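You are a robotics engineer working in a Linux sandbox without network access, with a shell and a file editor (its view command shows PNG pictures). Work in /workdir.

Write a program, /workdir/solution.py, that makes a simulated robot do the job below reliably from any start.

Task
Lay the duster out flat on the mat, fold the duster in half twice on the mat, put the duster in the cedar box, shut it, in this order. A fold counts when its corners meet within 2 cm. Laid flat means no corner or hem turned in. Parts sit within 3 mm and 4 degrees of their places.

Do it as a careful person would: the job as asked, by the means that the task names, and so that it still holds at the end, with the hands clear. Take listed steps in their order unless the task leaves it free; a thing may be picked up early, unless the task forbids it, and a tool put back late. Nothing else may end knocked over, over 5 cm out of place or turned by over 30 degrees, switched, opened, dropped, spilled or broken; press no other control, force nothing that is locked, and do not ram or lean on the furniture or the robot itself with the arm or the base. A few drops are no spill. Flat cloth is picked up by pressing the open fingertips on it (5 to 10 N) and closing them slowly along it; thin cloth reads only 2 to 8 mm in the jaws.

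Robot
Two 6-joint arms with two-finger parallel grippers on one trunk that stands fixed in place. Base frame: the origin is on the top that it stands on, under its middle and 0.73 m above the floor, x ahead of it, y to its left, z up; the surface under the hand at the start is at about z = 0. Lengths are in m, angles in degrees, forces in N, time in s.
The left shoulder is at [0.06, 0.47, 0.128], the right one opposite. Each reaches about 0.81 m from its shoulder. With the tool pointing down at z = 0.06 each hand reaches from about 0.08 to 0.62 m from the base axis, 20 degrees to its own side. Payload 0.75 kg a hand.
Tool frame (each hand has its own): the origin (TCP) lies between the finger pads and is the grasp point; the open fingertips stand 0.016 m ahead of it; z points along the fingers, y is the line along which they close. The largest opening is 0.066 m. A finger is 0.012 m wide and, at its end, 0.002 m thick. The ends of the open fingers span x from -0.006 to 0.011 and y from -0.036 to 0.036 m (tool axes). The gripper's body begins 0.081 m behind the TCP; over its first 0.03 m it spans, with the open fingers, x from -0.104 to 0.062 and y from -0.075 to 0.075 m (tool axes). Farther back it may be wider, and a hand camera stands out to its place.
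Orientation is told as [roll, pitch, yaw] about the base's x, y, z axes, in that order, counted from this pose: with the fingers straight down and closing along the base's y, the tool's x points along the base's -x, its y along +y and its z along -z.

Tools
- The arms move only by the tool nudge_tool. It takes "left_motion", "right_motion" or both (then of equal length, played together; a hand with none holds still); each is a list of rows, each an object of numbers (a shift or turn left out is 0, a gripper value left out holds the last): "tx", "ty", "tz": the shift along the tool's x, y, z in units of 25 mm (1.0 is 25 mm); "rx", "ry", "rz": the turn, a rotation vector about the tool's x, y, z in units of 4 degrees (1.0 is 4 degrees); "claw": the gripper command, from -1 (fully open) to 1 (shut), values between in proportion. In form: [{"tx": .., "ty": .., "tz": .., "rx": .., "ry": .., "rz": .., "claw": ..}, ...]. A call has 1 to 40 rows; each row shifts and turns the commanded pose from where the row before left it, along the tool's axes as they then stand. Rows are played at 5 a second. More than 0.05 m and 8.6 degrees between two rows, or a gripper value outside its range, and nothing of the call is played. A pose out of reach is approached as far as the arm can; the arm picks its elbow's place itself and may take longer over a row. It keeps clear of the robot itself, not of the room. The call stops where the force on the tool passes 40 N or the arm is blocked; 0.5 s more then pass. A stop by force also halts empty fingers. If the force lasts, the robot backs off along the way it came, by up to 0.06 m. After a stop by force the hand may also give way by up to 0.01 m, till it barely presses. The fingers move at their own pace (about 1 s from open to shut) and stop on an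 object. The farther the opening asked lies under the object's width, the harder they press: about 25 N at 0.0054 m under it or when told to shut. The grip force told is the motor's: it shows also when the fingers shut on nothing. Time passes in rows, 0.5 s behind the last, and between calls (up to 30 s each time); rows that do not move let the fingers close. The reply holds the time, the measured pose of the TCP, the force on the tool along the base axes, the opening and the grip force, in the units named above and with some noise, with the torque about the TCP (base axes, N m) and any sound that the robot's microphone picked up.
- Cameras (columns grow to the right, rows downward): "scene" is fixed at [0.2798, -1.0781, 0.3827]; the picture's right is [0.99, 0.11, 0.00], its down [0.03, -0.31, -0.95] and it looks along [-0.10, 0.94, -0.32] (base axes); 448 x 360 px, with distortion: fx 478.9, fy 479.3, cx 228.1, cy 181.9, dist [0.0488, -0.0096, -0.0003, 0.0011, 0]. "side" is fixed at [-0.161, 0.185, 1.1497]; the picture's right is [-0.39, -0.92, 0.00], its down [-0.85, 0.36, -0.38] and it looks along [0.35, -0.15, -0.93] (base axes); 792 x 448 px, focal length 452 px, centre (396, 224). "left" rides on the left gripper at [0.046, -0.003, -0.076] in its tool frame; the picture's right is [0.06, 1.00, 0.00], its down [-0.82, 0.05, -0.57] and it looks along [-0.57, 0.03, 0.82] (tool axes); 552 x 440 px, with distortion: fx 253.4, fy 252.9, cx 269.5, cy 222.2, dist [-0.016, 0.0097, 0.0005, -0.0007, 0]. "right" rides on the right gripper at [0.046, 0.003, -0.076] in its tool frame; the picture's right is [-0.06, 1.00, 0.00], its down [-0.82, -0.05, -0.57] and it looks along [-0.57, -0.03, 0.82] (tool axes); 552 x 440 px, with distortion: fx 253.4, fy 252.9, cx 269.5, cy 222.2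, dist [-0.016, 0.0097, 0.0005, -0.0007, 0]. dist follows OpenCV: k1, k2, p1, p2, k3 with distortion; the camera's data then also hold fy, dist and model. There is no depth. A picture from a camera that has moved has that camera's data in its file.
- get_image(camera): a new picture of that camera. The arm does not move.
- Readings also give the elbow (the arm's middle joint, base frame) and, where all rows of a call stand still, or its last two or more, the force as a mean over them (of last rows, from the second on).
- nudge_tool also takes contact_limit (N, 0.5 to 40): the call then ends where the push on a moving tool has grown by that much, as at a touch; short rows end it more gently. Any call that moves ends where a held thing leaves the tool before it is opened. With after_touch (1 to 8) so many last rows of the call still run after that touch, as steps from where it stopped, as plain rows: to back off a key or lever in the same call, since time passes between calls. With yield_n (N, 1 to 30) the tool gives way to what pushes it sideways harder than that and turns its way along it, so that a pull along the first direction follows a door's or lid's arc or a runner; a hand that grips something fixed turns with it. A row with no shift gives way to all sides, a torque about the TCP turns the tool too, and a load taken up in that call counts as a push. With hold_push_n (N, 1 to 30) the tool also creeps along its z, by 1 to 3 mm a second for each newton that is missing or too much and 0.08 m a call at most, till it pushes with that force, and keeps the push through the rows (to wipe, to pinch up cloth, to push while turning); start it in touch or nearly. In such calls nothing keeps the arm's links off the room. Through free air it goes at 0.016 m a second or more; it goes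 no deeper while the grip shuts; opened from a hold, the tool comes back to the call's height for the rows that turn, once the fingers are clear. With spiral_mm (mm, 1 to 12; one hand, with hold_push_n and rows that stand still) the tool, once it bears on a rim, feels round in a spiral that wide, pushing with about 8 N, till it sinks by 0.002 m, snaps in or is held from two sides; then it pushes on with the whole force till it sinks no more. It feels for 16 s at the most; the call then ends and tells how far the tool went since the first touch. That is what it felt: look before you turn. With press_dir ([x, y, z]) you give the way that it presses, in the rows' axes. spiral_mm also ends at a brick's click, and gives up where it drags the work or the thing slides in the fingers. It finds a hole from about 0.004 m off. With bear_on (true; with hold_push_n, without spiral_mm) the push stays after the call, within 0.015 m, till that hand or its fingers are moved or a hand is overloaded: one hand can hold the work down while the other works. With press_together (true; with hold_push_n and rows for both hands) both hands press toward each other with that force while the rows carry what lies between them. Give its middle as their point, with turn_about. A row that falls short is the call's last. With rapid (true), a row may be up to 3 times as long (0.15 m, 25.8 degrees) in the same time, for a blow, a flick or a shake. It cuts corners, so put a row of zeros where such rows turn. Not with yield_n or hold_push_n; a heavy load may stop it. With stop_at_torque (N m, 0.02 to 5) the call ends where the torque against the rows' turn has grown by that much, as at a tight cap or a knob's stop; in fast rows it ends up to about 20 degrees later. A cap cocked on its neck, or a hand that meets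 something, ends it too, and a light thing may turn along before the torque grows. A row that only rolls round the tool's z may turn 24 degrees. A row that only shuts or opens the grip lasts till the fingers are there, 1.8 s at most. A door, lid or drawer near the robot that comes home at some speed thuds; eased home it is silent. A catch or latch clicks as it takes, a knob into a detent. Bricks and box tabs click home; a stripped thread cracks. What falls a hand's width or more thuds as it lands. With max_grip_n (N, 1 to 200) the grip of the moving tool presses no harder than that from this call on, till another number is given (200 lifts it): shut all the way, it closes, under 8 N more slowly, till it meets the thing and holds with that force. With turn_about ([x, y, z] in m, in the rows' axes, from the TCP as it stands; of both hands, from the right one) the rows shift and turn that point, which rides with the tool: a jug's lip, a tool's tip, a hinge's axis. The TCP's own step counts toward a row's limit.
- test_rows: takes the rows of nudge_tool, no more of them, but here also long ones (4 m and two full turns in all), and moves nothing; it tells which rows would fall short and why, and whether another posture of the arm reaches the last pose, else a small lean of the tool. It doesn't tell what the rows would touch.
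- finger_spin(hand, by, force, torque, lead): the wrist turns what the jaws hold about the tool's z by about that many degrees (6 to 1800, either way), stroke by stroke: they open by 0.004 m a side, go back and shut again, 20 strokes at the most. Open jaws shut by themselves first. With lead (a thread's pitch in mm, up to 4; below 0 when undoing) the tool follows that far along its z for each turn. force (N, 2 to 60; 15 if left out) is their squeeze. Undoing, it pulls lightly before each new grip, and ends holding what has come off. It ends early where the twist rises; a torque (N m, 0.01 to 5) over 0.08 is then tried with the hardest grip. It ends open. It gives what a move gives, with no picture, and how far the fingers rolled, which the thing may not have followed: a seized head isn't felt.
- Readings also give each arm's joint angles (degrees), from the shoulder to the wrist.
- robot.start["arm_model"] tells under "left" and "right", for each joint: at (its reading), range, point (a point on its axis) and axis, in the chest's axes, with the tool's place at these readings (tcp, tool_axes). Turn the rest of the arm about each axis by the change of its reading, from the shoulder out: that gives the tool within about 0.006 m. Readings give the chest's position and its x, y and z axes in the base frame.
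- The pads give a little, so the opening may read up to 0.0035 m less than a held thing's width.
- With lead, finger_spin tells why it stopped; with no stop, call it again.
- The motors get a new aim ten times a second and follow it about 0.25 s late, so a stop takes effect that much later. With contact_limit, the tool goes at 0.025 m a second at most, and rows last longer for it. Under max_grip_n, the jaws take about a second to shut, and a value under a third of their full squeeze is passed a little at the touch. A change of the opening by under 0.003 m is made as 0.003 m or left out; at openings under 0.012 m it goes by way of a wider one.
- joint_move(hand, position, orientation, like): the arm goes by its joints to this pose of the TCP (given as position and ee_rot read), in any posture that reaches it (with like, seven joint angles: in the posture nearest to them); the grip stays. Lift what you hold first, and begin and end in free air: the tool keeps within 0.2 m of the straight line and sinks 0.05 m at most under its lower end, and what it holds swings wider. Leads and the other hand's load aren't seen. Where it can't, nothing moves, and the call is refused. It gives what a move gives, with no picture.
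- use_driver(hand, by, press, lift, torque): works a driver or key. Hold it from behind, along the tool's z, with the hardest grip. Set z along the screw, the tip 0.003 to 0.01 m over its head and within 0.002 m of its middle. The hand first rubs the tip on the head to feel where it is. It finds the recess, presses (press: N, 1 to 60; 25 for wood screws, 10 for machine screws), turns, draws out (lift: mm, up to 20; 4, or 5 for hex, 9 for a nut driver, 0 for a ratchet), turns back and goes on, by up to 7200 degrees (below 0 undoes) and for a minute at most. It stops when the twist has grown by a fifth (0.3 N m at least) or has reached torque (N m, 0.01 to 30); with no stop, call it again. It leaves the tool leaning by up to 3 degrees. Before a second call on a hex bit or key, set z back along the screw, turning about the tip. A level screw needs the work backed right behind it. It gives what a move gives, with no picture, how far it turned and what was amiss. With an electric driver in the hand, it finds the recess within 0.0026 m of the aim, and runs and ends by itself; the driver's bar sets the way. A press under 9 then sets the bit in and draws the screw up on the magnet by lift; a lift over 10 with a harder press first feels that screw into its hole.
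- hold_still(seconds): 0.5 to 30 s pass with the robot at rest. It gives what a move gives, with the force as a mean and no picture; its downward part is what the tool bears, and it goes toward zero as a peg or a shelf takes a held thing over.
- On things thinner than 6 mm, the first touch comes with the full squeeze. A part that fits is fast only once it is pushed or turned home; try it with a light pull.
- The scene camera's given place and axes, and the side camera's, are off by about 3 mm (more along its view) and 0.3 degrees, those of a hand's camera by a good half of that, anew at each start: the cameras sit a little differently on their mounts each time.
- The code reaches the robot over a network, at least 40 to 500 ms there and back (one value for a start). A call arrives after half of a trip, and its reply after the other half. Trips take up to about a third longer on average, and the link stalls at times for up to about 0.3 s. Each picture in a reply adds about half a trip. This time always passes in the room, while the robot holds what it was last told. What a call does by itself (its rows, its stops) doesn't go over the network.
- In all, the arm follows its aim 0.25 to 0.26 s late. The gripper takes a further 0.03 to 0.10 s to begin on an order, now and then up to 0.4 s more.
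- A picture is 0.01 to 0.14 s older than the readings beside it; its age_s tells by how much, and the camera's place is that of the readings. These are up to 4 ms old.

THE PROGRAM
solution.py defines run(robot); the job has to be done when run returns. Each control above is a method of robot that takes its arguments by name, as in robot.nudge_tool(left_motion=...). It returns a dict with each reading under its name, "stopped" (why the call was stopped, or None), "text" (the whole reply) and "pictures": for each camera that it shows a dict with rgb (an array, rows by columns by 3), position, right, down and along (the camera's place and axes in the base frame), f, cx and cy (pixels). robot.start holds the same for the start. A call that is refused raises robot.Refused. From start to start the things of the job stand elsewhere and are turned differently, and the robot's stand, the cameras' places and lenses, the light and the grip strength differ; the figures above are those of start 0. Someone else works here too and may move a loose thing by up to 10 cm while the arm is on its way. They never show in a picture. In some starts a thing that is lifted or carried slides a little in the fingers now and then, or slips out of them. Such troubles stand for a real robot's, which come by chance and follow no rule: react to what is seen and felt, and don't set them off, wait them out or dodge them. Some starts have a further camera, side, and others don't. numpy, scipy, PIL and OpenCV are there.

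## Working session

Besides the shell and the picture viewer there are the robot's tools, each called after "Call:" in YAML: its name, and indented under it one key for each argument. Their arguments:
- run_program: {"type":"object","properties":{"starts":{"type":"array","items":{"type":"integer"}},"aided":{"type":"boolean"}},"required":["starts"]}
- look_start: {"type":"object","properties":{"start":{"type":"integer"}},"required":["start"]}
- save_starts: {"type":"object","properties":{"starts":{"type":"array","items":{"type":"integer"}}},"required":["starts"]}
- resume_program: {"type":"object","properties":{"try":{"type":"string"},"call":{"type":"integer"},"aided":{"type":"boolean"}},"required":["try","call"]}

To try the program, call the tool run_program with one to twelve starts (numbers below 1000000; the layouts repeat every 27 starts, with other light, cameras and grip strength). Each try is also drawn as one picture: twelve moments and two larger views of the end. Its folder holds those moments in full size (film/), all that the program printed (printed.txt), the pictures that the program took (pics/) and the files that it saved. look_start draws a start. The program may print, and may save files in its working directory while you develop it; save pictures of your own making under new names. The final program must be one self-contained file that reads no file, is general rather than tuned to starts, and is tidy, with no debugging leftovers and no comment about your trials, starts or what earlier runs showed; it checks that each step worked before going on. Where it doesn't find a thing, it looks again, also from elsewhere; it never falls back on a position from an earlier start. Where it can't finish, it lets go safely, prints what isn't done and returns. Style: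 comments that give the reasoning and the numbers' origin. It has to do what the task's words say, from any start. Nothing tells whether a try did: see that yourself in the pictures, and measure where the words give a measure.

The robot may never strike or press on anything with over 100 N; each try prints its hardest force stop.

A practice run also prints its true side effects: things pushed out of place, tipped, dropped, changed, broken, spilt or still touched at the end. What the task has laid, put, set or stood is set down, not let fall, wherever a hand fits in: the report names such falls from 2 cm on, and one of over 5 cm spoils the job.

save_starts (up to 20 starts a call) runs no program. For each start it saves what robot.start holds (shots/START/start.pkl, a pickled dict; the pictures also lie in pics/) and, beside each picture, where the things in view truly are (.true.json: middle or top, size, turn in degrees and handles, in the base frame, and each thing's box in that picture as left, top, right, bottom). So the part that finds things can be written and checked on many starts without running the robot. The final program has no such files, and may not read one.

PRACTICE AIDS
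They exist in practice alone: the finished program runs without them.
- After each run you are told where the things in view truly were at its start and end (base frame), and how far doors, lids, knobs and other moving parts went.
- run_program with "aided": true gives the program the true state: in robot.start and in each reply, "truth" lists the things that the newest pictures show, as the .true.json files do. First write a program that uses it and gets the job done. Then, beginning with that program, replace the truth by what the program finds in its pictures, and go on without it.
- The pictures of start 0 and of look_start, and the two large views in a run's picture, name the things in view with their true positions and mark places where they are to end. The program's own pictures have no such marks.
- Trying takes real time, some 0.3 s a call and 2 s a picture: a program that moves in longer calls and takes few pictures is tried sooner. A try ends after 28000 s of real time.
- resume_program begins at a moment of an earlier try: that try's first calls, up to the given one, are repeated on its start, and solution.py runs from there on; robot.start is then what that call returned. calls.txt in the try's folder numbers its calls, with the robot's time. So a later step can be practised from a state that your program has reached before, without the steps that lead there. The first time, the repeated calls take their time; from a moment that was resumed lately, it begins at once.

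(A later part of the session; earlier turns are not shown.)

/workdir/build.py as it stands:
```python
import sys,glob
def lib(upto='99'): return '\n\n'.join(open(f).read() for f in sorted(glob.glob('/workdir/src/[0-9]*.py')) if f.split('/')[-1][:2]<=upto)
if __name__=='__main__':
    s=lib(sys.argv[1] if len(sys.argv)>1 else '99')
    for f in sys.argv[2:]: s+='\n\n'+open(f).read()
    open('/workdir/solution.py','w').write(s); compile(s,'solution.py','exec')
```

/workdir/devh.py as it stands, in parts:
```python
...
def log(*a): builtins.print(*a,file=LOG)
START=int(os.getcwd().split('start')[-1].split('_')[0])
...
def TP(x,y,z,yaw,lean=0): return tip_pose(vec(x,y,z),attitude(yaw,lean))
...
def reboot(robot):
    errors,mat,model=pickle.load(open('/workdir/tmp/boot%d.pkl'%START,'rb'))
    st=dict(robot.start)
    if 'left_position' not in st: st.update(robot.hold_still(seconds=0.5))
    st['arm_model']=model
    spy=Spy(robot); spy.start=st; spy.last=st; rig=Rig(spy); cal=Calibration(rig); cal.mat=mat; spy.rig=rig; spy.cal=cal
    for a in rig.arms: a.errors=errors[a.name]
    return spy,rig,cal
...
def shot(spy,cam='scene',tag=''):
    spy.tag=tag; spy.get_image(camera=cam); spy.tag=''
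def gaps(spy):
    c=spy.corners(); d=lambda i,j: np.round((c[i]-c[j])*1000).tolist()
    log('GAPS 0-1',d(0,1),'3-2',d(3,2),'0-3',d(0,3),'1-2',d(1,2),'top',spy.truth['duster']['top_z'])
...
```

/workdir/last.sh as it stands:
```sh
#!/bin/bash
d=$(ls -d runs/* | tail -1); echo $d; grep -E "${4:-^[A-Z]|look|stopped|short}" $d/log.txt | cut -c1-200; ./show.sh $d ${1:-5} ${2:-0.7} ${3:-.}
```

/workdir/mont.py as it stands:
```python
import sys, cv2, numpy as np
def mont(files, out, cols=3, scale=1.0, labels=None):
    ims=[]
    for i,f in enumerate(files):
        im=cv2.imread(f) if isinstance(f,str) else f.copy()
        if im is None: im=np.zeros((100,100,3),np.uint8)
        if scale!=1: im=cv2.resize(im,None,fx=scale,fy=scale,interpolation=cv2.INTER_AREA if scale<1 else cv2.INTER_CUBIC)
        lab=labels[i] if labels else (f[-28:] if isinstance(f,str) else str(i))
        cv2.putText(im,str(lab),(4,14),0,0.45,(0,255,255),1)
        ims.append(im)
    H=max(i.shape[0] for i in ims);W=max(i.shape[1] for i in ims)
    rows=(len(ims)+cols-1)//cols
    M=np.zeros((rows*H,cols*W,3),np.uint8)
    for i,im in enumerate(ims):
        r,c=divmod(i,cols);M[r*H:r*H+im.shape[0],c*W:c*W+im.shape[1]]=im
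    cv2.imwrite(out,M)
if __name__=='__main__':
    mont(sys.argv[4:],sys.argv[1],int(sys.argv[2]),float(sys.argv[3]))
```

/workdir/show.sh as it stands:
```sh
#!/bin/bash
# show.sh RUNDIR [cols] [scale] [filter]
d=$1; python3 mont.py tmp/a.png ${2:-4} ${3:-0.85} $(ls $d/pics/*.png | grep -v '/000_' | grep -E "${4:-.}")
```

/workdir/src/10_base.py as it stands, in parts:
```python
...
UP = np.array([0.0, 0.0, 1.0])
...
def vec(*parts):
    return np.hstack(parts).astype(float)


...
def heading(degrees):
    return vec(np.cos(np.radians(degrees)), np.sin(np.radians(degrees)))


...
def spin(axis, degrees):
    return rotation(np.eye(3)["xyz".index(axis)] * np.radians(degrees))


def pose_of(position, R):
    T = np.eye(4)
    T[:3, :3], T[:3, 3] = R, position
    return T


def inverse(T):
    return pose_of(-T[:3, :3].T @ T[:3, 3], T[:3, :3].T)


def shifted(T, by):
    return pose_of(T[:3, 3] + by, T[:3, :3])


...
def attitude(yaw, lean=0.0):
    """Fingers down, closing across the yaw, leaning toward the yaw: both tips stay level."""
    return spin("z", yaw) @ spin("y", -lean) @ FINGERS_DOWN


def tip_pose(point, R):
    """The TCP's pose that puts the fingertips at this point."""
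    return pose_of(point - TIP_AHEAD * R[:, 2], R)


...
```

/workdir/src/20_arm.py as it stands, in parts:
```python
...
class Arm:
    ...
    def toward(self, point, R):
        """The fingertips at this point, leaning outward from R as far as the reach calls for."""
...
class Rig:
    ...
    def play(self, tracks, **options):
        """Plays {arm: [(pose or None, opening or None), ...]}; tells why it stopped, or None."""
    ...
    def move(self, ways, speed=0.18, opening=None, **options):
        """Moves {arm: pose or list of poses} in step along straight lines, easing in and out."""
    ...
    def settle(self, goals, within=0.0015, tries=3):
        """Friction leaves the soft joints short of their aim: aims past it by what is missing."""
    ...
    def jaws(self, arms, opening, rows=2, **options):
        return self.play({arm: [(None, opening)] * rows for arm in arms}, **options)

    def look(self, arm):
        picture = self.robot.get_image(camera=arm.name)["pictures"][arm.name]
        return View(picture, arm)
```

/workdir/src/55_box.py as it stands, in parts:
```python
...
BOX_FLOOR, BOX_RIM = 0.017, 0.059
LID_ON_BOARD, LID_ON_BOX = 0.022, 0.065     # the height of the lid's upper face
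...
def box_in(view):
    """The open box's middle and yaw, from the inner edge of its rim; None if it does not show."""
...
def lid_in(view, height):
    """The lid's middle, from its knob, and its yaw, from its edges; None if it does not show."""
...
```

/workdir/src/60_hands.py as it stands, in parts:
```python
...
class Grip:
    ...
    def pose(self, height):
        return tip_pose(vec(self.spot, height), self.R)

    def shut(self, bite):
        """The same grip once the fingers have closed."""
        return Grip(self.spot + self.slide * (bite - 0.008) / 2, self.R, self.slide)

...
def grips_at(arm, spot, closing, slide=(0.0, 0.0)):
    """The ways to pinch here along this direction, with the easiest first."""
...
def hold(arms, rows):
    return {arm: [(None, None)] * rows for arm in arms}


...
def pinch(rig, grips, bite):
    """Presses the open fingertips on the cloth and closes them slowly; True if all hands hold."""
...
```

```bash
cd /workdir; ./last.sh 4 0.72 . '^[A-Z]|finger|stopped|short|sound|File|Error'
```

```text
runs/038_start0
PINCH True 0.0036
GAPS 0-1 [8.0, 10.0, -4.0] 3-2 [17.0, 0.0, 19.0] 0-3 [-9.0, -5.0, -23.0] 1-2 [0.0, -15.0, 0.0] top 0.027
GAPS 0-1 [23.0, 17.0, -5.0] 3-2 [8.0, 19.0, 30.0] 0-3 [9.0, 9.0, -179.0] 1-2 [-6.0, 11.0, -144.0] top 0.234
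W 0.0034
GAPS 0-1 [13.0, 7.0, 2.0] 3-2 [9.0, 2.0, 33.0] 0-3 [-14.0, -79.0, -192.0] 1-2 [-18.0, -84.0, -161.0] top 0.241
W 0.0034
GAPS 0-1 [-4.0, 16.0, -5.0] 3-2 [30.0, 23.0, 21.0] 0-3 [131.0, -191.0, 0.0] 1-2 [164.0, -184.0, 26.0] top 0.085
GAPS 0-1 [-4.0, 15.0, -4.0] 3-2 [29.0, 34.0, 0.0] 0-3 [135.0, -194.0, 22.0] 1-2 [167.0, -175.0, 26.0] top 0.08
BOX (array([0.2847, 0.2058]), np.float64(0.1813983292891237))
```

View /workdir/tmp/a.png

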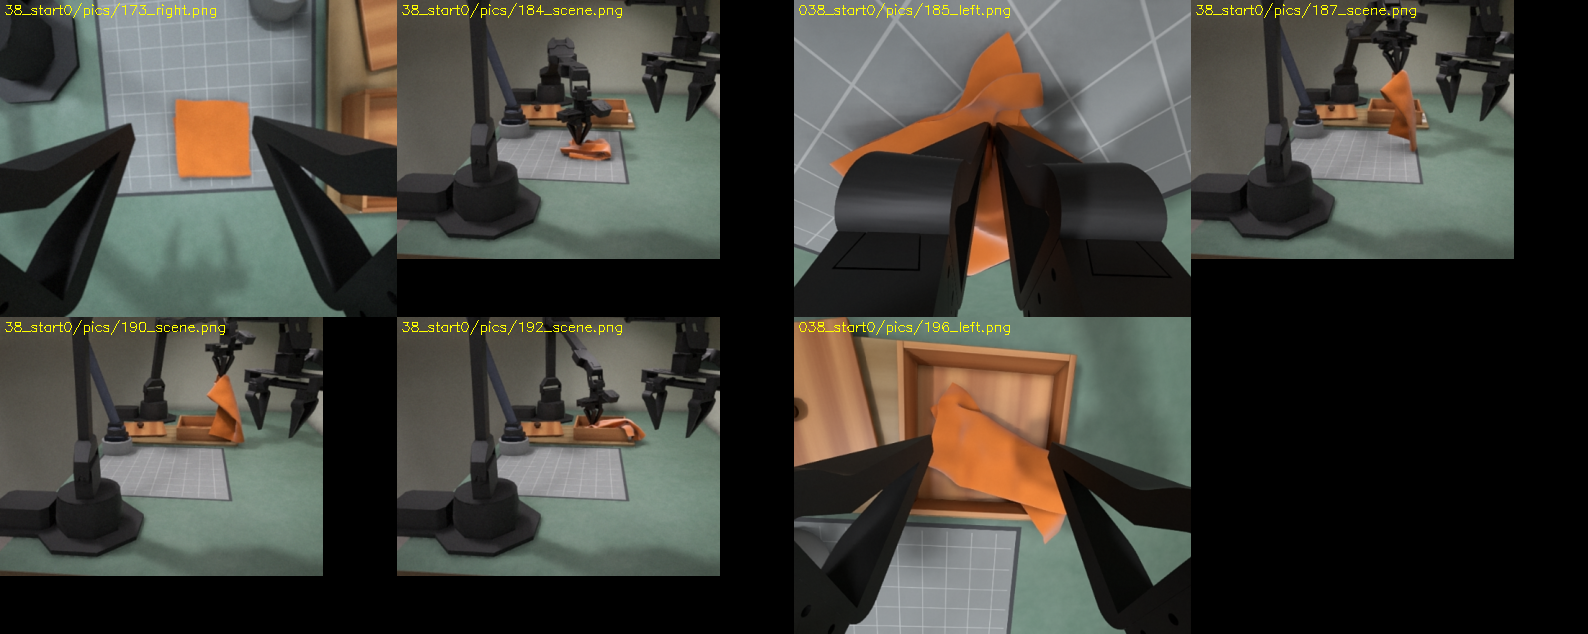

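```bash
cd /workdir; cut -c1-210 runs/037_start0/log.txt; python3 - <<'P'
import cv2,glob
from mont import mont
p='runs/037_start0/pics/'
ims=[cv2.resize(cv2.imread(p+f)[y:y+130,x:x+150],None,fx=3.4,fy=3.4,interpolation=cv2.INTER_CUBIC) for f,x,y in(('184_scene.png',200,120),('187_scene.png',180,70),('190_scene.png',180,60))]
mont(ims,'tmp/a.png',3,1)
P
```

```text
 #1 look 1 right  ([[0.203, -0.058, 0.001], [0.193, -0.071, 0.002], [0.193, -0.058, 0.001], [0.189, -0.056, 0.002]], 0.27, 0.025)
EXT [ 0.1726 -0.194 ] [ 0.322  -0.0521]
 #2 t273.2 l 9 [0.2946, 0.0064, 0.1671] [1.1, -15.9, -90.4] F [-6.8, 12.5, -2.7] w 0.066 0.0   
 #2 t273.2 r 9 [0.4222, -0.4226, 0.2109] [0.0, 1.4, 41.9] F [9.8, 1.9, 4.0] w 0.0658 0.0   
SPINE [ 0.322  -0.1235]
finger z of +x side -0.052335956242943835
 #3 t275.1 l 6 [0.3068, -0.1212, 0.0517] [-1.6, -21.3, -90.1] F [2.8, -3.5, 5.9] w 0.0559 0.0   
 #4 t276.2 l 2 [0.3026, -0.1215, 0.0424] [-2.4, -21.3, -89.6] F [3.4, -6.8, 3.2] w 0.0559 0.1   
 #5 t278.1 l 6 [0.3007, -0.1219, 0.0322] [-2.5, -21.6, -89.9] F [0.11, -0.62, 3.72] w 0.0559 0.0   
 #6 t279.8 l 5 [0.3013, -0.1234, 0.0215] [-2.5, -22.0, -89.9] F [3.12, -5.6, 7.38] w 0.0559 0.4   
 #7 t281.3 l 4 [0.3013, -0.1234, 0.0215] [-2.5, -22.0, -89.9] F [3.31, -5.82, 8.08] w 0.0559 0.0   
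 #8 t282.8 l 4 [0.3014, -0.1234, 0.0215] [-2.5, -22.1, -89.8] F [6.27, -11.77, 11.17] w 0.0559 0.1   
 #9 t286.3 l 14 [0.286, -0.1231, 0.0229] [-2.2, -22.8, -88.8] F [10.37, -18.24, 8.74] w 0.0073 19.6   
PINCH True 0.0073
 #10 look 2 scene  ([[0.207, -0.06, 0.001], [0.196, -0.073, 0.002], [0.195, -0.06, 0.001], [0.193, -0.061, 0.002]], 0.22, 0.035)
 #11 look 3 left  ([[0.207, -0.06, 0.001], [0.196, -0.073, 0.002], [0.195, -0.06, 0.001], [0.193, -0.061, 0.002]], 0.22, 0.035)
 #12 t290.4 l 14 [0.2183, -0.0434, 0.1958] [-2.3, -20.3, -90.0] F [6.4, -18.1, 2.7] w 0.0034 25.1   
 #13 look 4 scene  ([[0.225, 0.018, 0.069], [0.219, -0.006, 0.073], [0.223, 0.009, 0.075], [0.205, -0.008, 0.071]], 0.11, 0.207)
GAPS 0-1 [6.0, 24.0, -4.0] 3-2 [-18.0, -17.0, -4.0] 0-3 [20.0, 26.0, -2.0] 1-2 [-4.0, -15.0, -2.0] top 0.207
 #14 t293.6 l 11 [0.2312, 0.2006, 0.2039] [0.7, -1.7, -90.7] F [5.5, -9.1, 1.9] w 0.0034 25.1   
 #15 t294.7 l 2 [0.2306, 0.2015, 0.2038] [0.6, -1.5, -90.8] F [4.48, -7.15, 0.46] w 0.0034 24.8   
 #16 look 5 scene  ([[0.234, 0.297, 0.103], [0.23, 0.275, 0.099], [0.233, 0.29, 0.106], [0.217, 0.271, 0.095]], 0.1, 0.228)
GAPS 0-1 [4.0, 22.0, 4.0] 3-2 [-16.0, -19.0, -11.0] 0-3 [17.0, 26.0, 8.0] 1-2 [-3.0, -15.0, -7.0] top 0.228
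 #17 t298.1 l 12 [0.3294, 0.204, 0.0507] [1.0, -1.7, -90.9] F [-7.9, 5.4, 3.5] w 0.0034 24.9   
 #18 look 6 scene  ([[0.277, 0.291, 0.018], [0.263, 0.268, 0.018], [0.263, 0.287, 0.019], [0.237, 0.264, 0.018]], 0.21, 0.074)
W 0.0034
GAPS 0-1 [14.0, 23.0, 0.0] 3-2 [-26.0, -23.0, -1.0] 0-3 [40.0, 27.0, 0.0] 1-2 [0.0, -19.0, -1.0] top 0.074
 #19 t300.7 l 4 [0.3296, 0.2036, 0.0507] [1.0, -1.8, -91.0] F [0.37, -0.51, 0.44] w 0.0403 0.1   
 #20 t302.2 l 4 [0.3302, 0.2061, 0.1078] [-0.1, -0.7, -90.8] F [0.0, -1.4, -7.4] w 0.0403 0.0   
 #21 t303.9 l 5 [0.2909, 0.1827, 0.1821] [0.0, 23.1, -91.2] F [-6.3, 10.7, -4.2] w 0.066 0.0   
 #22 look 7 left  ([[0.277, 0.291, 0.018], [0.263, 0.268, 0.018], [0.263, 0.287, 0.019], [0.24, 0.267, 0.018]], 0.25, 0.054)
GAPS 0-1 [14.0, 23.0, 0.0] 3-2 [-23.0, -20.0, -1.0] 0-3 [37.0, 24.0, 0.0] 1-2 [0.0, -19.0, -1.0] top 0.054
BOX (array([0.2843, 0.2061]), np.float64(0.13043727679396966))
```

View /workdir/tmp/a.png

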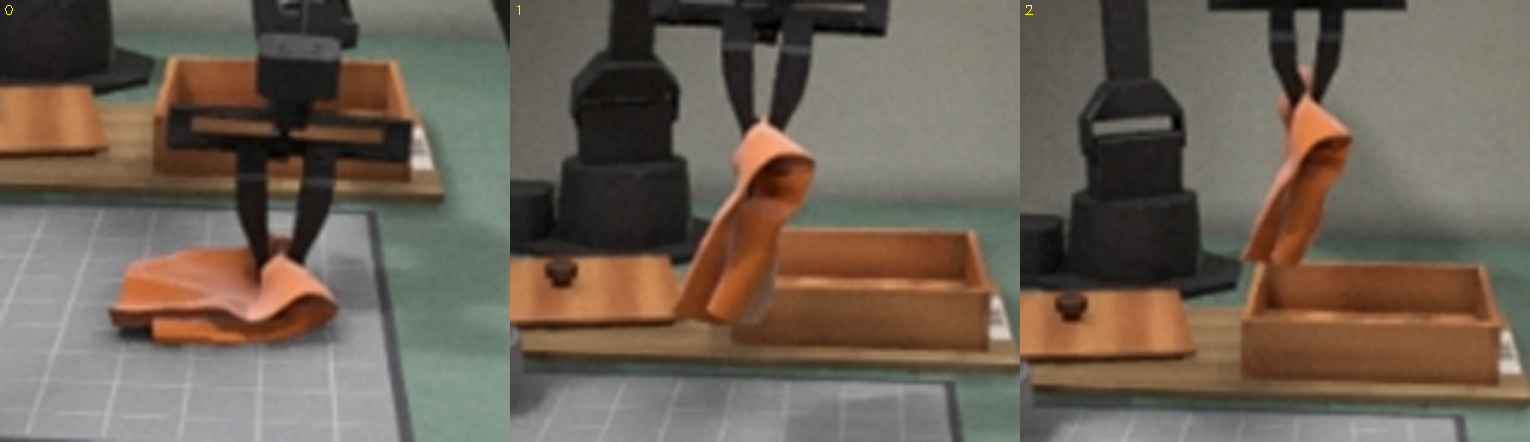

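```bash
cd /workdir; cat > exp.py <<'E'
BITE=0.036; DY=0.0
def main(robot):
    spy,rig,cal=reboot(robot); L,R=rig.left,rig.right
    rig.move({R:R.toward(vec(0.42,-0.42,0.2),attitude(45,0)),L:TP(0.29,0.0,0.15,-90,15)},speed=0.24,opening=0.066)
    box,byaw=vec(0.2843,0.2059),0.1; spine=vec(0.322,-0.1235+DY)
    bite=BITE; g=next(grips_at(L,spine+vec(0.005-bite/2,0),vec(1,0),vec(-1,0))); g.R=spin('y',4)@g.R
    log('PINCH',pinch(rig,{L:g},bite),L.width); shot(spy); gaps(spy); rig.look(L); g=g.shut(bite)
    u=heading(byaw); Rb=g.R; box=box+[0,DY]
    rig.move({L:[L.toward(vec(g.spot-u*0.02,0.06),g.R),L.toward(vec(g.spot-u*0.06,0.13),g.R),L.toward(vec(g.spot-u*0.06+[0,0.08],0.2),g.R)]},speed=0.1); shot(spy); gaps(spy)
    rig.move({L:[tip_pose(vec(box-u*0.05,0.2),Rb)]},speed=0.14); rig.play(hold([L],2)); shot(spy); gaps(spy)
    rig.move({L:[tip_pose(vec(box+u*a,BOX_FLOOR+z),Rb) for a,z in((-0.05,0.125),(-0.035,0.10),(0.005,0.06),(0.05,0.014))]},speed=0.1); shot(spy); log('W',L.width); gaps(spy)
    rig.jaws([L],0.03,4); rig.move({L:tip_pose(vec(box+u*0.05,0.1),Rb)})
    rig.move({L:TP(0.29,0.19,0.17,-90,-25)},opening=0.066); v=rig.look(L); gaps(spy)
E
python3 build.py 70 devh.py exp.py
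```

```text
(no output)
```

Call:
resume_program:
  try: "runs/028_start0"
  call: 134
  aided: true

```text
start 0: the program ran to its end; ended at 308 s after 21 calls; force stops 0; side effects: none; picture: runs/039_start0/film.png
truly, at the start (base frame, m): duster middle [0.336, -0.489, 0.015], its own corners [[0.339, -0.611, 0.025], [0.289, -0.561, 0.018], [0.284, -0.347, 0.003], [0.419, -0.525, 0.023]], 36% lying open; mat top [0.158, -0.131, 0.0], turned 90.0 degrees; duster box top [0.288, 0.204, 0.017], turned -180.0 degrees; cedar lid middle [0.04, 0.225, 0.027], turned -79.0 degrees; cedar box middle [0.288, 0.204, 0.035], turned -90.0 degrees; cedar box job board middle [0.183, 0.204, 0.006], turned -90.0 degrees
truly, at the end (base frame, m): duster middle [0.299, 0.204, 0.026], its own corners [[0.254, 0.273, 0.018], [0.246, 0.257, 0.02], [0.244, 0.266, 0.021], [0.223, 0.259, 0.018]], 25% lying open; mat top [0.158, -0.131, 0.0], turned 90.0 degrees; duster box top [0.288, 0.204, 0.017], turned -180.0 degrees; cedar lid middle [0.04, 0.225, 0.027], turned -79.0 degrees; cedar box middle [0.288, 0.204, 0.035], turned -90.0 degrees; cedar box job board middle [0.183, 0.204, 0.006], turned -90.0 degrees
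```

```bash
cd /workdir; ./last.sh 4 0.72 . '^[A-Z]|finger|stopped|short|sound|File|Error'
```

```text
runs/039_start0
PINCH True 0.0086
GAPS 0-1 [11.0, 13.0, -1.0] 3-2 [-2.0, -2.0, 3.0] 0-3 [12.0, 2.0, -3.0] 1-2 [-1.0, -13.0, 1.0] top 0.025
GAPS 0-1 [10.0, 15.0, 5.0] 3-2 [-6.0, -5.0, 3.0] 0-3 [25.0, 16.0, 0.0] 1-2 [9.0, -4.0, -2.0] top 0.203
GAPS 0-1 [9.0, 14.0, 4.0] 3-2 [-5.0, -6.0, 3.0] 0-3 [22.0, 16.0, 0.0] 1-2 [8.0, -4.0, -1.0] top 0.214
W 0.0042
GAPS 0-1 [7.0, 16.0, -2.0] 3-2 [-19.0, -6.0, -3.0] 0-3 [28.0, 14.0, 0.0] 1-2 [2.0, -8.0, -1.0] top 0.059
GAPS 0-1 [8.0, 16.0, -2.0] 3-2 [-21.0, -7.0, -3.0] 0-3 [31.0, 14.0, 0.0] 1-2 [2.0, -9.0, -1.0] top 0.05
```

View /workdir/tmp/a.png

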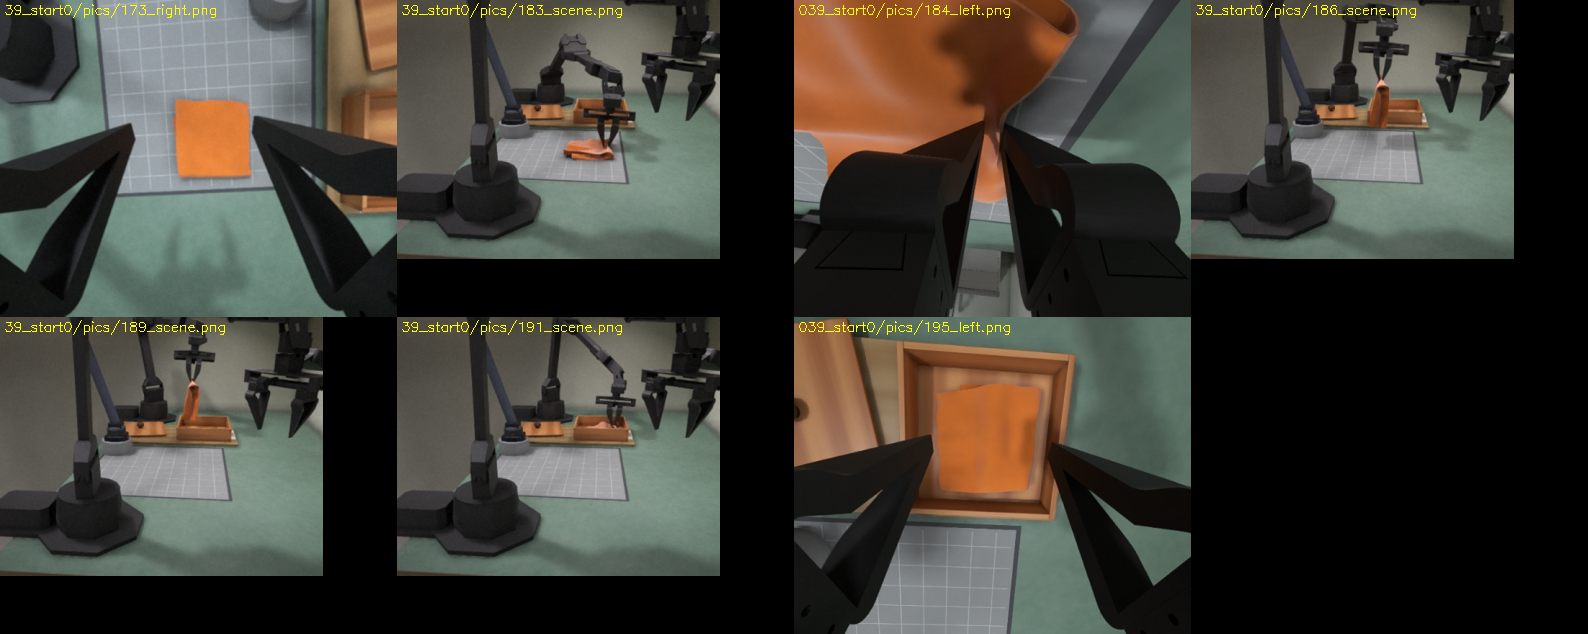

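```bash
cd /workdir; python3 - <<'P'
s=open('exp.py').read()
s=s.replace("DY=0.0","DY=0.018").replace("box-u*0.05,0.2","box-u*0.072,0.2").replace("((-0.05,0.125),(-0.035,0.10),(0.005,0.06),(0.05,0.014))","((-0.072,0.125),(-0.06,0.105),(-0.02,0.075),(0.02,0.04),(0.04,0.016),(0.066,0.010))").replace("box+u*0.05,0.1","box+u*0.062,0.1").replace("rig.jaws([L],0.03,4)","rig.jaws([L],0.022,4)")
open('exp.py','w').write(s)
P
python3 build.py 70 devh.py exp.py
```

```text
(no output)
```

Call:
resume_program:
  try: "runs/028_start0"
  call: 134
  aided: true

```text
start 0: the program ran to its end; ended at 302 s after 20 calls; force stops 0; side effects: none; picture: runs/040_start0/film.png
truly, at the start (base frame, m): duster middle [0.336, -0.489, 0.015], its own corners [[0.339, -0.611, 0.025], [0.289, -0.561, 0.018], [0.284, -0.347, 0.003], [0.419, -0.525, 0.023]], 36% lying open; mat top [0.158, -0.131, 0.0], turned 90.0 degrees; duster box top [0.288, 0.204, 0.017], turned -180.0 degrees; cedar lid middle [0.04, 0.225, 0.027], turned -79.0 degrees; cedar box middle [0.288, 0.204, 0.035], turned -90.0 degrees; cedar box job board middle [0.183, 0.204, 0.006], turned -90.0 degrees
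truly, at the end (base frame, m): duster middle [0.309, 0.222, 0.024], its own corners [[0.267, 0.295, 0.018], [0.258, 0.293, 0.021], [0.251, 0.296, 0.023], [0.249, 0.247, 0.021]], 27% lying open; mat top [0.158, -0.131, 0.0], turned 90.0 degrees; duster box top [0.294, 0.206, 0.017], turned 179.0 degrees; cedar lid middle [0.04, 0.225, 0.027], turned -79.0 degrees; cedar box middle [0.294, 0.206, 0.035], turned -91.0 degrees; cedar box job board middle [0.183, 0.204, 0.006], turned -90.0 degrees
```

```bash
cd /workdir; ./last.sh 4 0.72 . '^[A-Z]|look|stopped|short|sound|File|Error'
```

```text
runs/040_start0
PINCH True 0.0036
 #8 look 1 scene  ([[0.203, -0.061, 0.001], [0.193, -0.075, 0.002], [0.192, -0.062, 0.001], [0.191, -0.06, 0.002]], 0.25, 0.027)
GAPS 0-1 [10.0, 14.0, -1.0] 3-2 [-1.0, 2.0, 1.0] 0-3 [12.0, -1.0, -1.0] 1-2 [1.0, -13.0, 1.0] top 0.027
 #9 look 2 left  ([[0.203, -0.061, 0.001], [0.193, -0.075, 0.002], [0.192, -0.062, 0.001], [0.191, -0.06, 0.002]], 0.25, 0.027)
 #11 look 3 scene  ([[0.242, 0.042, 0.078], [0.234, 0.038, 0.082], [0.234, 0.045, 0.085], [0.23, 0.035, 0.079]], 0.09, 0.211)
GAPS 0-1 [8.0, 4.0, -4.0] 3-2 [-4.0, -10.0, -6.0] 0-3 [12.0, 7.0, -1.0] 1-2 [0.0, -7.0, -3.0] top 0.211
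 #14 look 4 scene  ([[0.22, 0.297, 0.088], [0.212, 0.294, 0.092], [0.212, 0.301, 0.095], [0.206, 0.282, 0.085]], 0.1, 0.219)
GAPS 0-1 [8.0, 3.0, -4.0] 3-2 [-6.0, -19.0, -10.0] 0-3 [14.0, 15.0, 3.0] 1-2 [0.0, -7.0, -3.0] top 0.219
 #16 look 5 scene  ([[0.259, 0.293, 0.018], [0.252, 0.291, 0.021], [0.245, 0.293, 0.024], [0.243, 0.245, 0.021]], 0.25, 0.057)
W 0.0031
GAPS 0-1 [7.0, 2.0, -3.0] 3-2 [-2.0, -48.0, -3.0] 0-3 [16.0, 48.0, -3.0] 1-2 [7.0, -2.0, -3.0] top 0.057
 #20 look 6 left  ([[0.267, 0.295, 0.018], [0.258, 0.293, 0.021], [0.251, 0.296, 0.023], [0.249, 0.247, 0.021]], 0.27, 0.056)
GAPS 0-1 [9.0, 2.0, -3.0] 3-2 [-2.0, -49.0, -2.0] 0-3 [18.0, 48.0, -3.0] 1-2 [7.0, -3.0, -2.0] top 0.056
```

View /workdir/tmp/a.png

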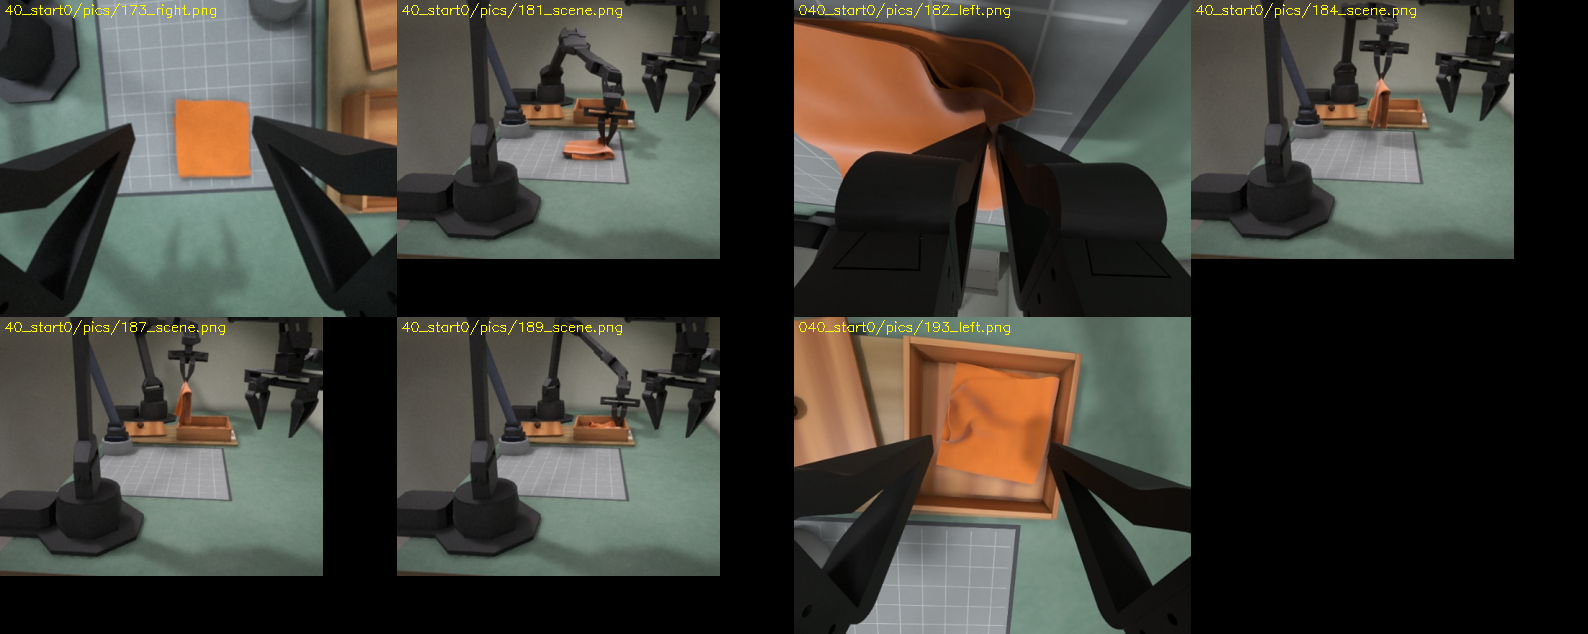

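```bash
cd /workdir; cat > exp.py <<'E'
BITE=0.036; DY=0.008
def main(robot):
    spy,rig,cal=reboot(robot); L,R=rig.left,rig.right
    rig.move({R:R.toward(vec(0.42,-0.42,0.2),attitude(45,0)),L:TP(0.29,0.0,0.15,-90,15)},speed=0.24,opening=0.066)
    box,byaw=vec(0.2843,0.2059),0.1; spine=vec(0.322,-0.1235+DY)
    bite=BITE; g=next(grips_at(L,spine+vec(0.005-bite/2,0),vec(1,0),vec(-1,0))); g.R=spin('y',4)@g.R
    log('PINCH',pinch(rig,{L:g},bite),L.width); g=g.shut(bite)
    u=heading(byaw); Rb=g.R; P=lambda a,z: tip_pose(vec(box+u*a,z),Rb)
    rig.move({L:[L.toward(vec(g.spot-u*0.02,0.06),g.R),L.toward(vec(g.spot-u*0.06,0.13),g.R),L.toward(vec(g.spot-u*0.09+[0,0.08],0.2),g.R),P(-0.125,0.2),P(-0.125,0.16)]},speed=0.1); shot(spy); gaps(spy)
    rig.move({L:[P(-0.07,0.145),P(-0.02,0.10)]},speed=0.07); shot(spy); gaps(spy)
    rig.move({L:[P(0.01,0.075),P(0.03,0.05),P(0.05,0.03)]},speed=0.06); shot(spy); gaps(spy)
    rig.jaws([L],0.024,4); rig.move({L:P(0.05,0.1)})
    rig.move({L:TP(0.29,0.19,0.17,-90,-25)},opening=0.066); v=rig.look(L); gaps(spy)
E
python3 build.py 70 devh.py exp.py
```

```text
(no output)
```

Call:
resume_program:
  try: "runs/028_start0"
  call: 134
  aided: true

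```text
start 0: the program ran to its end; ended at 304 s after 18 calls; force stops 0; side effects: none; picture: runs/041_start0/film.png
truly, at the start (base frame, m): duster middle [0.336, -0.489, 0.015], its own corners [[0.339, -0.611, 0.025], [0.289, -0.561, 0.018], [0.284, -0.347, 0.003], [0.419, -0.525, 0.023]], 36% lying open; mat top [0.158, -0.131, 0.0], turned 90.0 degrees; duster box top [0.288, 0.204, 0.017], turned -180.0 degrees; cedar lid middle [0.04, 0.225, 0.027], turned -79.0 degrees; cedar box middle [0.288, 0.204, 0.035], turned -90.0 degrees; cedar box job board middle [0.183, 0.204, 0.006], turned -90.0 degrees
truly, at the end (base frame, m): duster middle [0.278, 0.205, 0.023], its own corners [[0.23, 0.286, 0.018], [0.217, 0.264, 0.018], [0.217, 0.271, 0.019], [0.215, 0.272, 0.02]], 26% lying open; mat top [0.158, -0.131, 0.0], turned 90.0 degrees; duster box top [0.288, 0.204, 0.017], turned -180.0 degrees; cedar lid middle [0.04, 0.225, 0.027], turned -79.0 degrees; cedar box middle [0.288, 0.204, 0.035], turned -90.0 degrees; cedar box job board middle [0.183, 0.204, 0.006], turned -90.0 degrees
```

```bash
cd /workdir; ./last.sh 5 0.58 . '^[A-Z]|stopped|short|sound|File|Error'
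```

```text
runs/041_start0
PINCH True 0.0055
GAPS 0-1 [28.0, 21.0, 8.0] 3-2 [-5.0, 1.0, 1.0] 0-3 [32.0, 11.0, 5.0] 1-2 [-1.0, -9.0, -2.0] top 0.176
GAPS 0-1 [12.0, 22.0, 5.0] 3-2 [-2.0, 1.0, 1.0] 0-3 [13.0, 14.0, 3.0] 1-2 [-1.0, -7.0, -1.0] top 0.114
GAPS 0-1 [13.0, 22.0, 0.0] 3-2 [-2.0, 1.0, 1.0] 0-3 [15.0, 14.0, -2.0] 1-2 [0.0, -7.0, -1.0] top 0.052
GAPS 0-1 [13.0, 22.0, 0.0] 3-2 [-2.0, 1.0, 1.0] 0-3 [15.0, 14.0, -2.0] 1-2 [0.0, -7.0, -1.0] top 0.052
```

View /workdir/tmp/a.png

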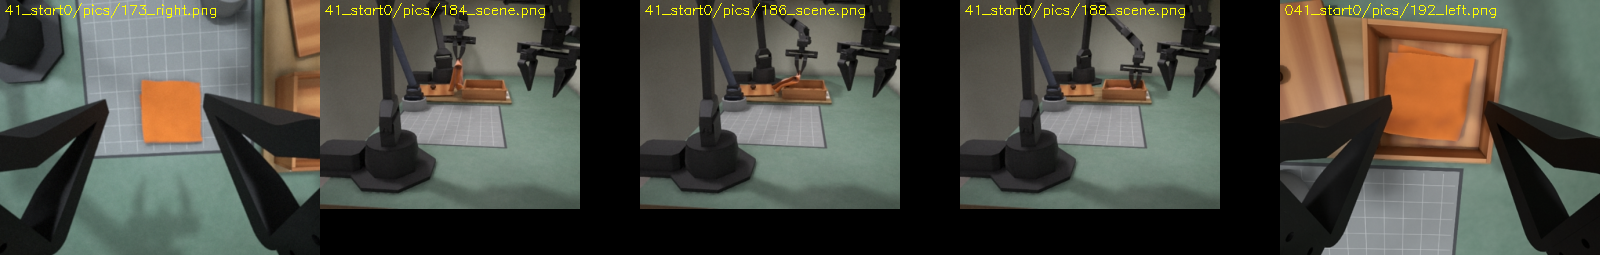

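```bash
cd /workdir; cat > exp.py <<'E'
def overhead(arm,view,place,height,yaw=-90):
    T=TP(0,0,height,yaw,-25); cam=(T@inverse(view.tool)@view.pose)[:2,3]
    return shifted(T,vec(place-cam,0))
def main(robot):
    spy,rig,cal=reboot(robot); L,R=rig.left,rig.right
    off={1:(0,0),2:(0.0015,0),3:(0,0.0025),4:(0,0),5:(0.0035,0),6:(0,0)}[START]
    def tl():
        shot(spy); t=spy.truth['cedar lid']; b=spy.truth['cedar box']; return 'lid',t['centre'],t['yaw'],t['tilt'],t['foot_top_z'],'box',b['centre'][:2]
    rig.move({L:TP(0.29,0.19,0.17,-90,-25)},speed=0.24,opening=0.066)
    v=rig.look(L); box,byaw=box_in(v); log('BOX',box,byaw); box=box+off
    rig.move({L:overhead(L,v,vec(0.06,0.2),0.17)},speed=0.24); rig.play(hold([L],5)); v=rig.look(L); lid,lyaw=lid_in(v,LID_ON_BOARD)
    rig.move({L:overhead(L,v,lid,0.14)},speed=0.24); v=rig.look(L); lid,lyaw=lid_in(v,LID_ON_BOARD); log('LID',lid,lyaw)
    Rl=attitude(lyaw-70,0); T=tip_pose(vec(lid,LID_ON_BOARD+0.035),Rl)
    rig.move({L:[shifted(T,UP*0.03),T]},opening=0.05); rig.settle({L:T},within=0.0007); rig.look(L)
    T=tip_pose(vec(lid,LID_ON_BOARD+0.003),Rl); rig.move({L:T},speed=0.06); rig.settle({L:T},within=0.0007); log('AT',L.tip-vec(lid,LID_ON_BOARD),L.force)
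    rig.jaws([L],0.0,6); log('SHUT',L.tip-vec(lid,LID_ON_BOARD),L.width,L.force,*tl()); rig.look(L)
    held=inverse(L.pose)@pose_of(vec(lid,LID_ON_BOARD),spin('z',lyaw))
    at=lambda p,z,yaw: pose_of(vec(p,z),spin('z',yaw))@inverse(held)
    rig.move({L:at(lid,0.09,lyaw)},speed=0.1); log('UP',(L.pose@held)[:3,3],L.force,*tl()); rig.look(L)
    rig.move({L:[at(box,0.09,byaw),at(box,LID_ON_BOX+0.018,byaw)]},speed=0.12); rig.settle({L:at(box,LID_ON_BOX+0.018,byaw)},within=0.0005); log('HOVER',(L.pose@held)[:3,3]-vec(box,LID_ON_BOX),L.force,*tl()); rig.look(L)
    for k in range(6):
        rig.play({L:[(shifted(L.aim,-UP*(0.006 if k==0 else 0.003)),None)]+[(None,None)]*3}); log('DOWN',(L.pose@held)[:3,3]-vec(box,LID_ON_BOX),L.force,*tl())
    rig.jaws([L],0.045,4); rig.move({L:shifted(L.aim,UP*0.05)}); rig.move({L:overhead(L,v,box,0.19)},opening=0.066); v=rig.look(L); log('END',lid_in(v,LID_ON_BOX),box,*tl())
E
python3 build.py 70 devh.py exp.py
```

```text
(no output)
```

Call:
run_program:
  starts: [1,2,3,4,5,6]
  aided: true

```text
start 1: the program ran to its end; ended at 46 s after 45 calls; force stops 0; side effects: none; picture: runs/042_start1/film.png
truly, at the start (base frame, m): duster middle [0.312, -0.491, 0.015], its own corners [[0.369, -0.597, 0.02], [0.293, -0.578, 0.011], [0.278, -0.372, 0.007], [0.392, -0.494, 0.021]], 30% lying open; mat top [0.158, -0.131, 0.0], turned 90.0 degrees; duster box top [0.288, 0.204, 0.017], turned -180.0 degrees; cedar lid middle [0.063, 0.204, 0.027], turned -90.0 degrees; cedar box middle [0.288, 0.204, 0.035], turned -90.0 degrees; cedar box job board middle [0.183, 0.204, 0.006], turned -90.0 degrees
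truly, at the end (base frame, m): duster middle [0.312, -0.491, 0.015], its own corners [[0.369, -0.597, 0.02], [0.293, -0.578, 0.011], [0.278, -0.372, 0.007], [0.392, -0.494, 0.021]], 30% lying open; mat top [0.158, -0.131, 0.0], turned 90.0 degrees; duster box top [0.288, 0.204, 0.017], turned -180.0 degrees; cedar lid middle [0.288, 0.205, 0.069], turned -90.0 degrees; cedar box middle [0.288, 0.204, 0.035], turned -90.0 degrees; cedar box job board middle [0.183, 0.204, 0.006], turned -90.0 degrees

start 2: the program ran to its end; ended at 47 s after 45 calls; force stops 0; side effects: none; picture: runs/042_start2/film.png
truly, at the start (base frame, m): duster middle [0.329, -0.473, 0.015], its own corners [[0.402, -0.538, 0.001], [0.339, -0.585, 0.001], [0.266, -0.367, 0.001], [0.412, -0.475, 0.01]], 36% lying open; mat top [0.158, -0.131, 0.0], turned 90.0 degrees; duster box top [0.288, 0.204, 0.017], turned -180.0 degrees; cedar lid middle [0.063, 0.204, 0.027], turned -90.0 degrees; cedar box middle [0.288, 0.204, 0.035], turned -90.0 degrees; cedar box job board middle [0.183, 0.204, 0.006], turned -90.0 degrees
truly, at the end (base frame, m): duster middle [0.329, -0.473, 0.015], its own corners [[0.402, -0.538, 0.001], [0.339, -0.585, 0.001], [0.266, -0.367, 0.001], [0.412, -0.475, 0.01]], 36% lying open; mat top [0.158, -0.131, 0.0], turned 90.0 degrees; duster box top [0.288, 0.204, 0.017], turned -180.0 degrees; cedar lid middle [0.292, 0.203, 0.072], turned -90.0 degrees; cedar box middle [0.288, 0.204, 0.035], turned -90.0 degrees; cedar box job board middle [0.183, 0.204, 0.006], turned -90.0 degrees

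start 3: the program ran to its end; ended at 46 s after 45 calls; force stops 0; side effects: none; picture: runs/042_start3/film.png
truly, at the start (base frame, m): duster middle [0.256, -0.436, 0.015], its own corners [[0.297, -0.559, 0.019], [0.223, -0.532, 0.011], [0.224, -0.326, 0.001], [0.337, -0.433, 0.005]], 37% lying open; mat top [0.158, -0.131, 0.0], turned 90.0 degrees; duster box top [0.288, 0.204, 0.017], turned -180.0 degrees; cedar lid middle [0.058, 0.235, 0.027], turned 170.0 degrees; cedar box middle [0.288, 0.204, 0.035], turned -90.0 degrees; cedar box job board middle [0.183, 0.204, 0.006], turned -90.0 degrees
truly, at the end (base frame, m): duster middle [0.256, -0.436, 0.015], its own corners [[0.297, -0.559, 0.019], [0.223, -0.532, 0.011], [0.224, -0.326, 0.001], [0.337, -0.433, 0.005]], 37% lying open; mat top [0.158, -0.131, 0.0], turned 90.0 degrees; duster box top [0.288, 0.204, 0.017], turned -180.0 degrees; cedar lid middle [0.288, 0.204, 0.069], turned -180.0 degrees; cedar box middle [0.288, 0.204, 0.035], turned -90.0 degrees; cedar box job board middle [0.183, 0.204, 0.006], turned -90.0 degrees

start 4: the program ran to its end; ended at 65 s after 45 calls; force stops 0; side effects: none; picture: runs/042_start4/film.png
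truly, at the start (base frame, m): duster middle [0.315, -0.477, 0.016], its own corners [[0.343, -0.598, 0.016], [0.271, -0.555, 0.014], [0.281, -0.35, 0.001], [0.397, -0.494, 0.014]], 36% lying open; mat top [0.158, -0.131, 0.0], turned 90.0 degrees; duster box top [0.288, 0.204, 0.017], turned -180.0 degrees; cedar lid middle [0.063, 0.204, 0.027], turned -90.0 degrees; cedar box middle [0.288, 0.204, 0.035], turned -90.0 degrees; cedar box job board middle [0.183, 0.204, 0.006], turned -90.0 degrees
truly, at the end (base frame, m): duster middle [0.315, -0.477, 0.016], its own corners [[0.343, -0.598, 0.016], [0.271, -0.555, 0.014], [0.281, -0.35, 0.001], [0.397, -0.494, 0.014]], 36% lying open; mat top [0.158, -0.131, 0.0], turned 90.0 degrees; duster box top [0.288, 0.204, 0.017], turned -180.0 degrees; cedar lid middle [0.291, 0.2, 0.075], turned -90.0 degrees; cedar box middle [0.288, 0.204, 0.035], turned -90.0 degrees; cedar box job board middle [0.183, 0.204, 0.006], turned -90.0 degrees

start 5: the program ran to its end; ended at 59 s after 45 calls; force stops 0; side effects: none; picture: runs/042_start5/film.png
truly, at the start (base frame, m): duster middle [0.269, -0.467, 0.017], its own corners [[0.33, -0.558, 0.006], [0.255, -0.539, 0.025], [0.195, -0.348, 0.003], [0.332, -0.5, 0.007]], 30% lying open; mat top [0.158, -0.131, 0.0], turned 90.0 degrees; duster box top [0.288, 0.204, 0.017], turned -180.0 degrees; cedar lid middle [0.063, 0.204, 0.027], turned -90.0 degrees; cedar box middle [0.288, 0.204, 0.035], turned -90.0 degrees; cedar box job board middle [0.183, 0.204, 0.006], turned -90.0 degrees
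truly, at the end (base frame, m): duster middle [0.269, -0.467, 0.017], its own corners [[0.33, -0.558, 0.006], [0.255, -0.539, 0.025], [0.195, -0.348, 0.003], [0.332, -0.5, 0.007]], 30% lying open; mat top [0.158, -0.131, 0.0], turned 90.0 degrees; duster box top [0.288, 0.204, 0.017], turned -180.0 degrees; cedar lid middle [0.064, 0.174, 0.027], turned -90.0 degrees; cedar box middle [0.288, 0.204, 0.035], turned -90.0 degrees; cedar box job board middle [0.183, 0.204, 0.006], turned -90.0 degrees

start 6: the program ran to its end; ended at 48 s after 45 calls; force stops 0; side effects: none; picture: runs/042_start6/film.png
truly, at the start (base frame, m): duster middle [0.362, -0.477, 0.016], its own corners [[0.387, -0.596, 0.019], [0.314, -0.568, 0.001], [0.321, -0.334, 0.002], [0.436, -0.508, 0.023]], 36% lying open; mat top [0.158, -0.131, 0.0], turned 90.0 degrees; duster box top [0.288, 0.204, 0.017], turned -180.0 degrees; cedar lid middle [0.063, 0.204, 0.027], turned -90.0 degrees; cedar box middle [0.288, 0.204, 0.035], turned -90.0 degrees; cedar box job board middle [0.183, 0.204, 0.006], turned -90.0 degrees
truly, at the end (base frame, m): duster middle [0.362, -0.477, 0.016], its own corners [[0.387, -0.596, 0.019], [0.314, -0.568, 0.001], [0.321, -0.334, 0.002], [0.436, -0.508, 0.023]], 36% lying open; mat top [0.158, -0.131, 0.0], turned 90.0 degrees; duster box top [0.288, 0.204, 0.017], turned -180.0 degrees; cedar lid middle [0.291, 0.201, 0.075], turned -96.0 degrees; cedar box middle [0.288, 0.204, 0.035], turned -90.0 degrees; cedar box job board middle [0.183, 0.204, 0.006], turned -90.0 degrees
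```

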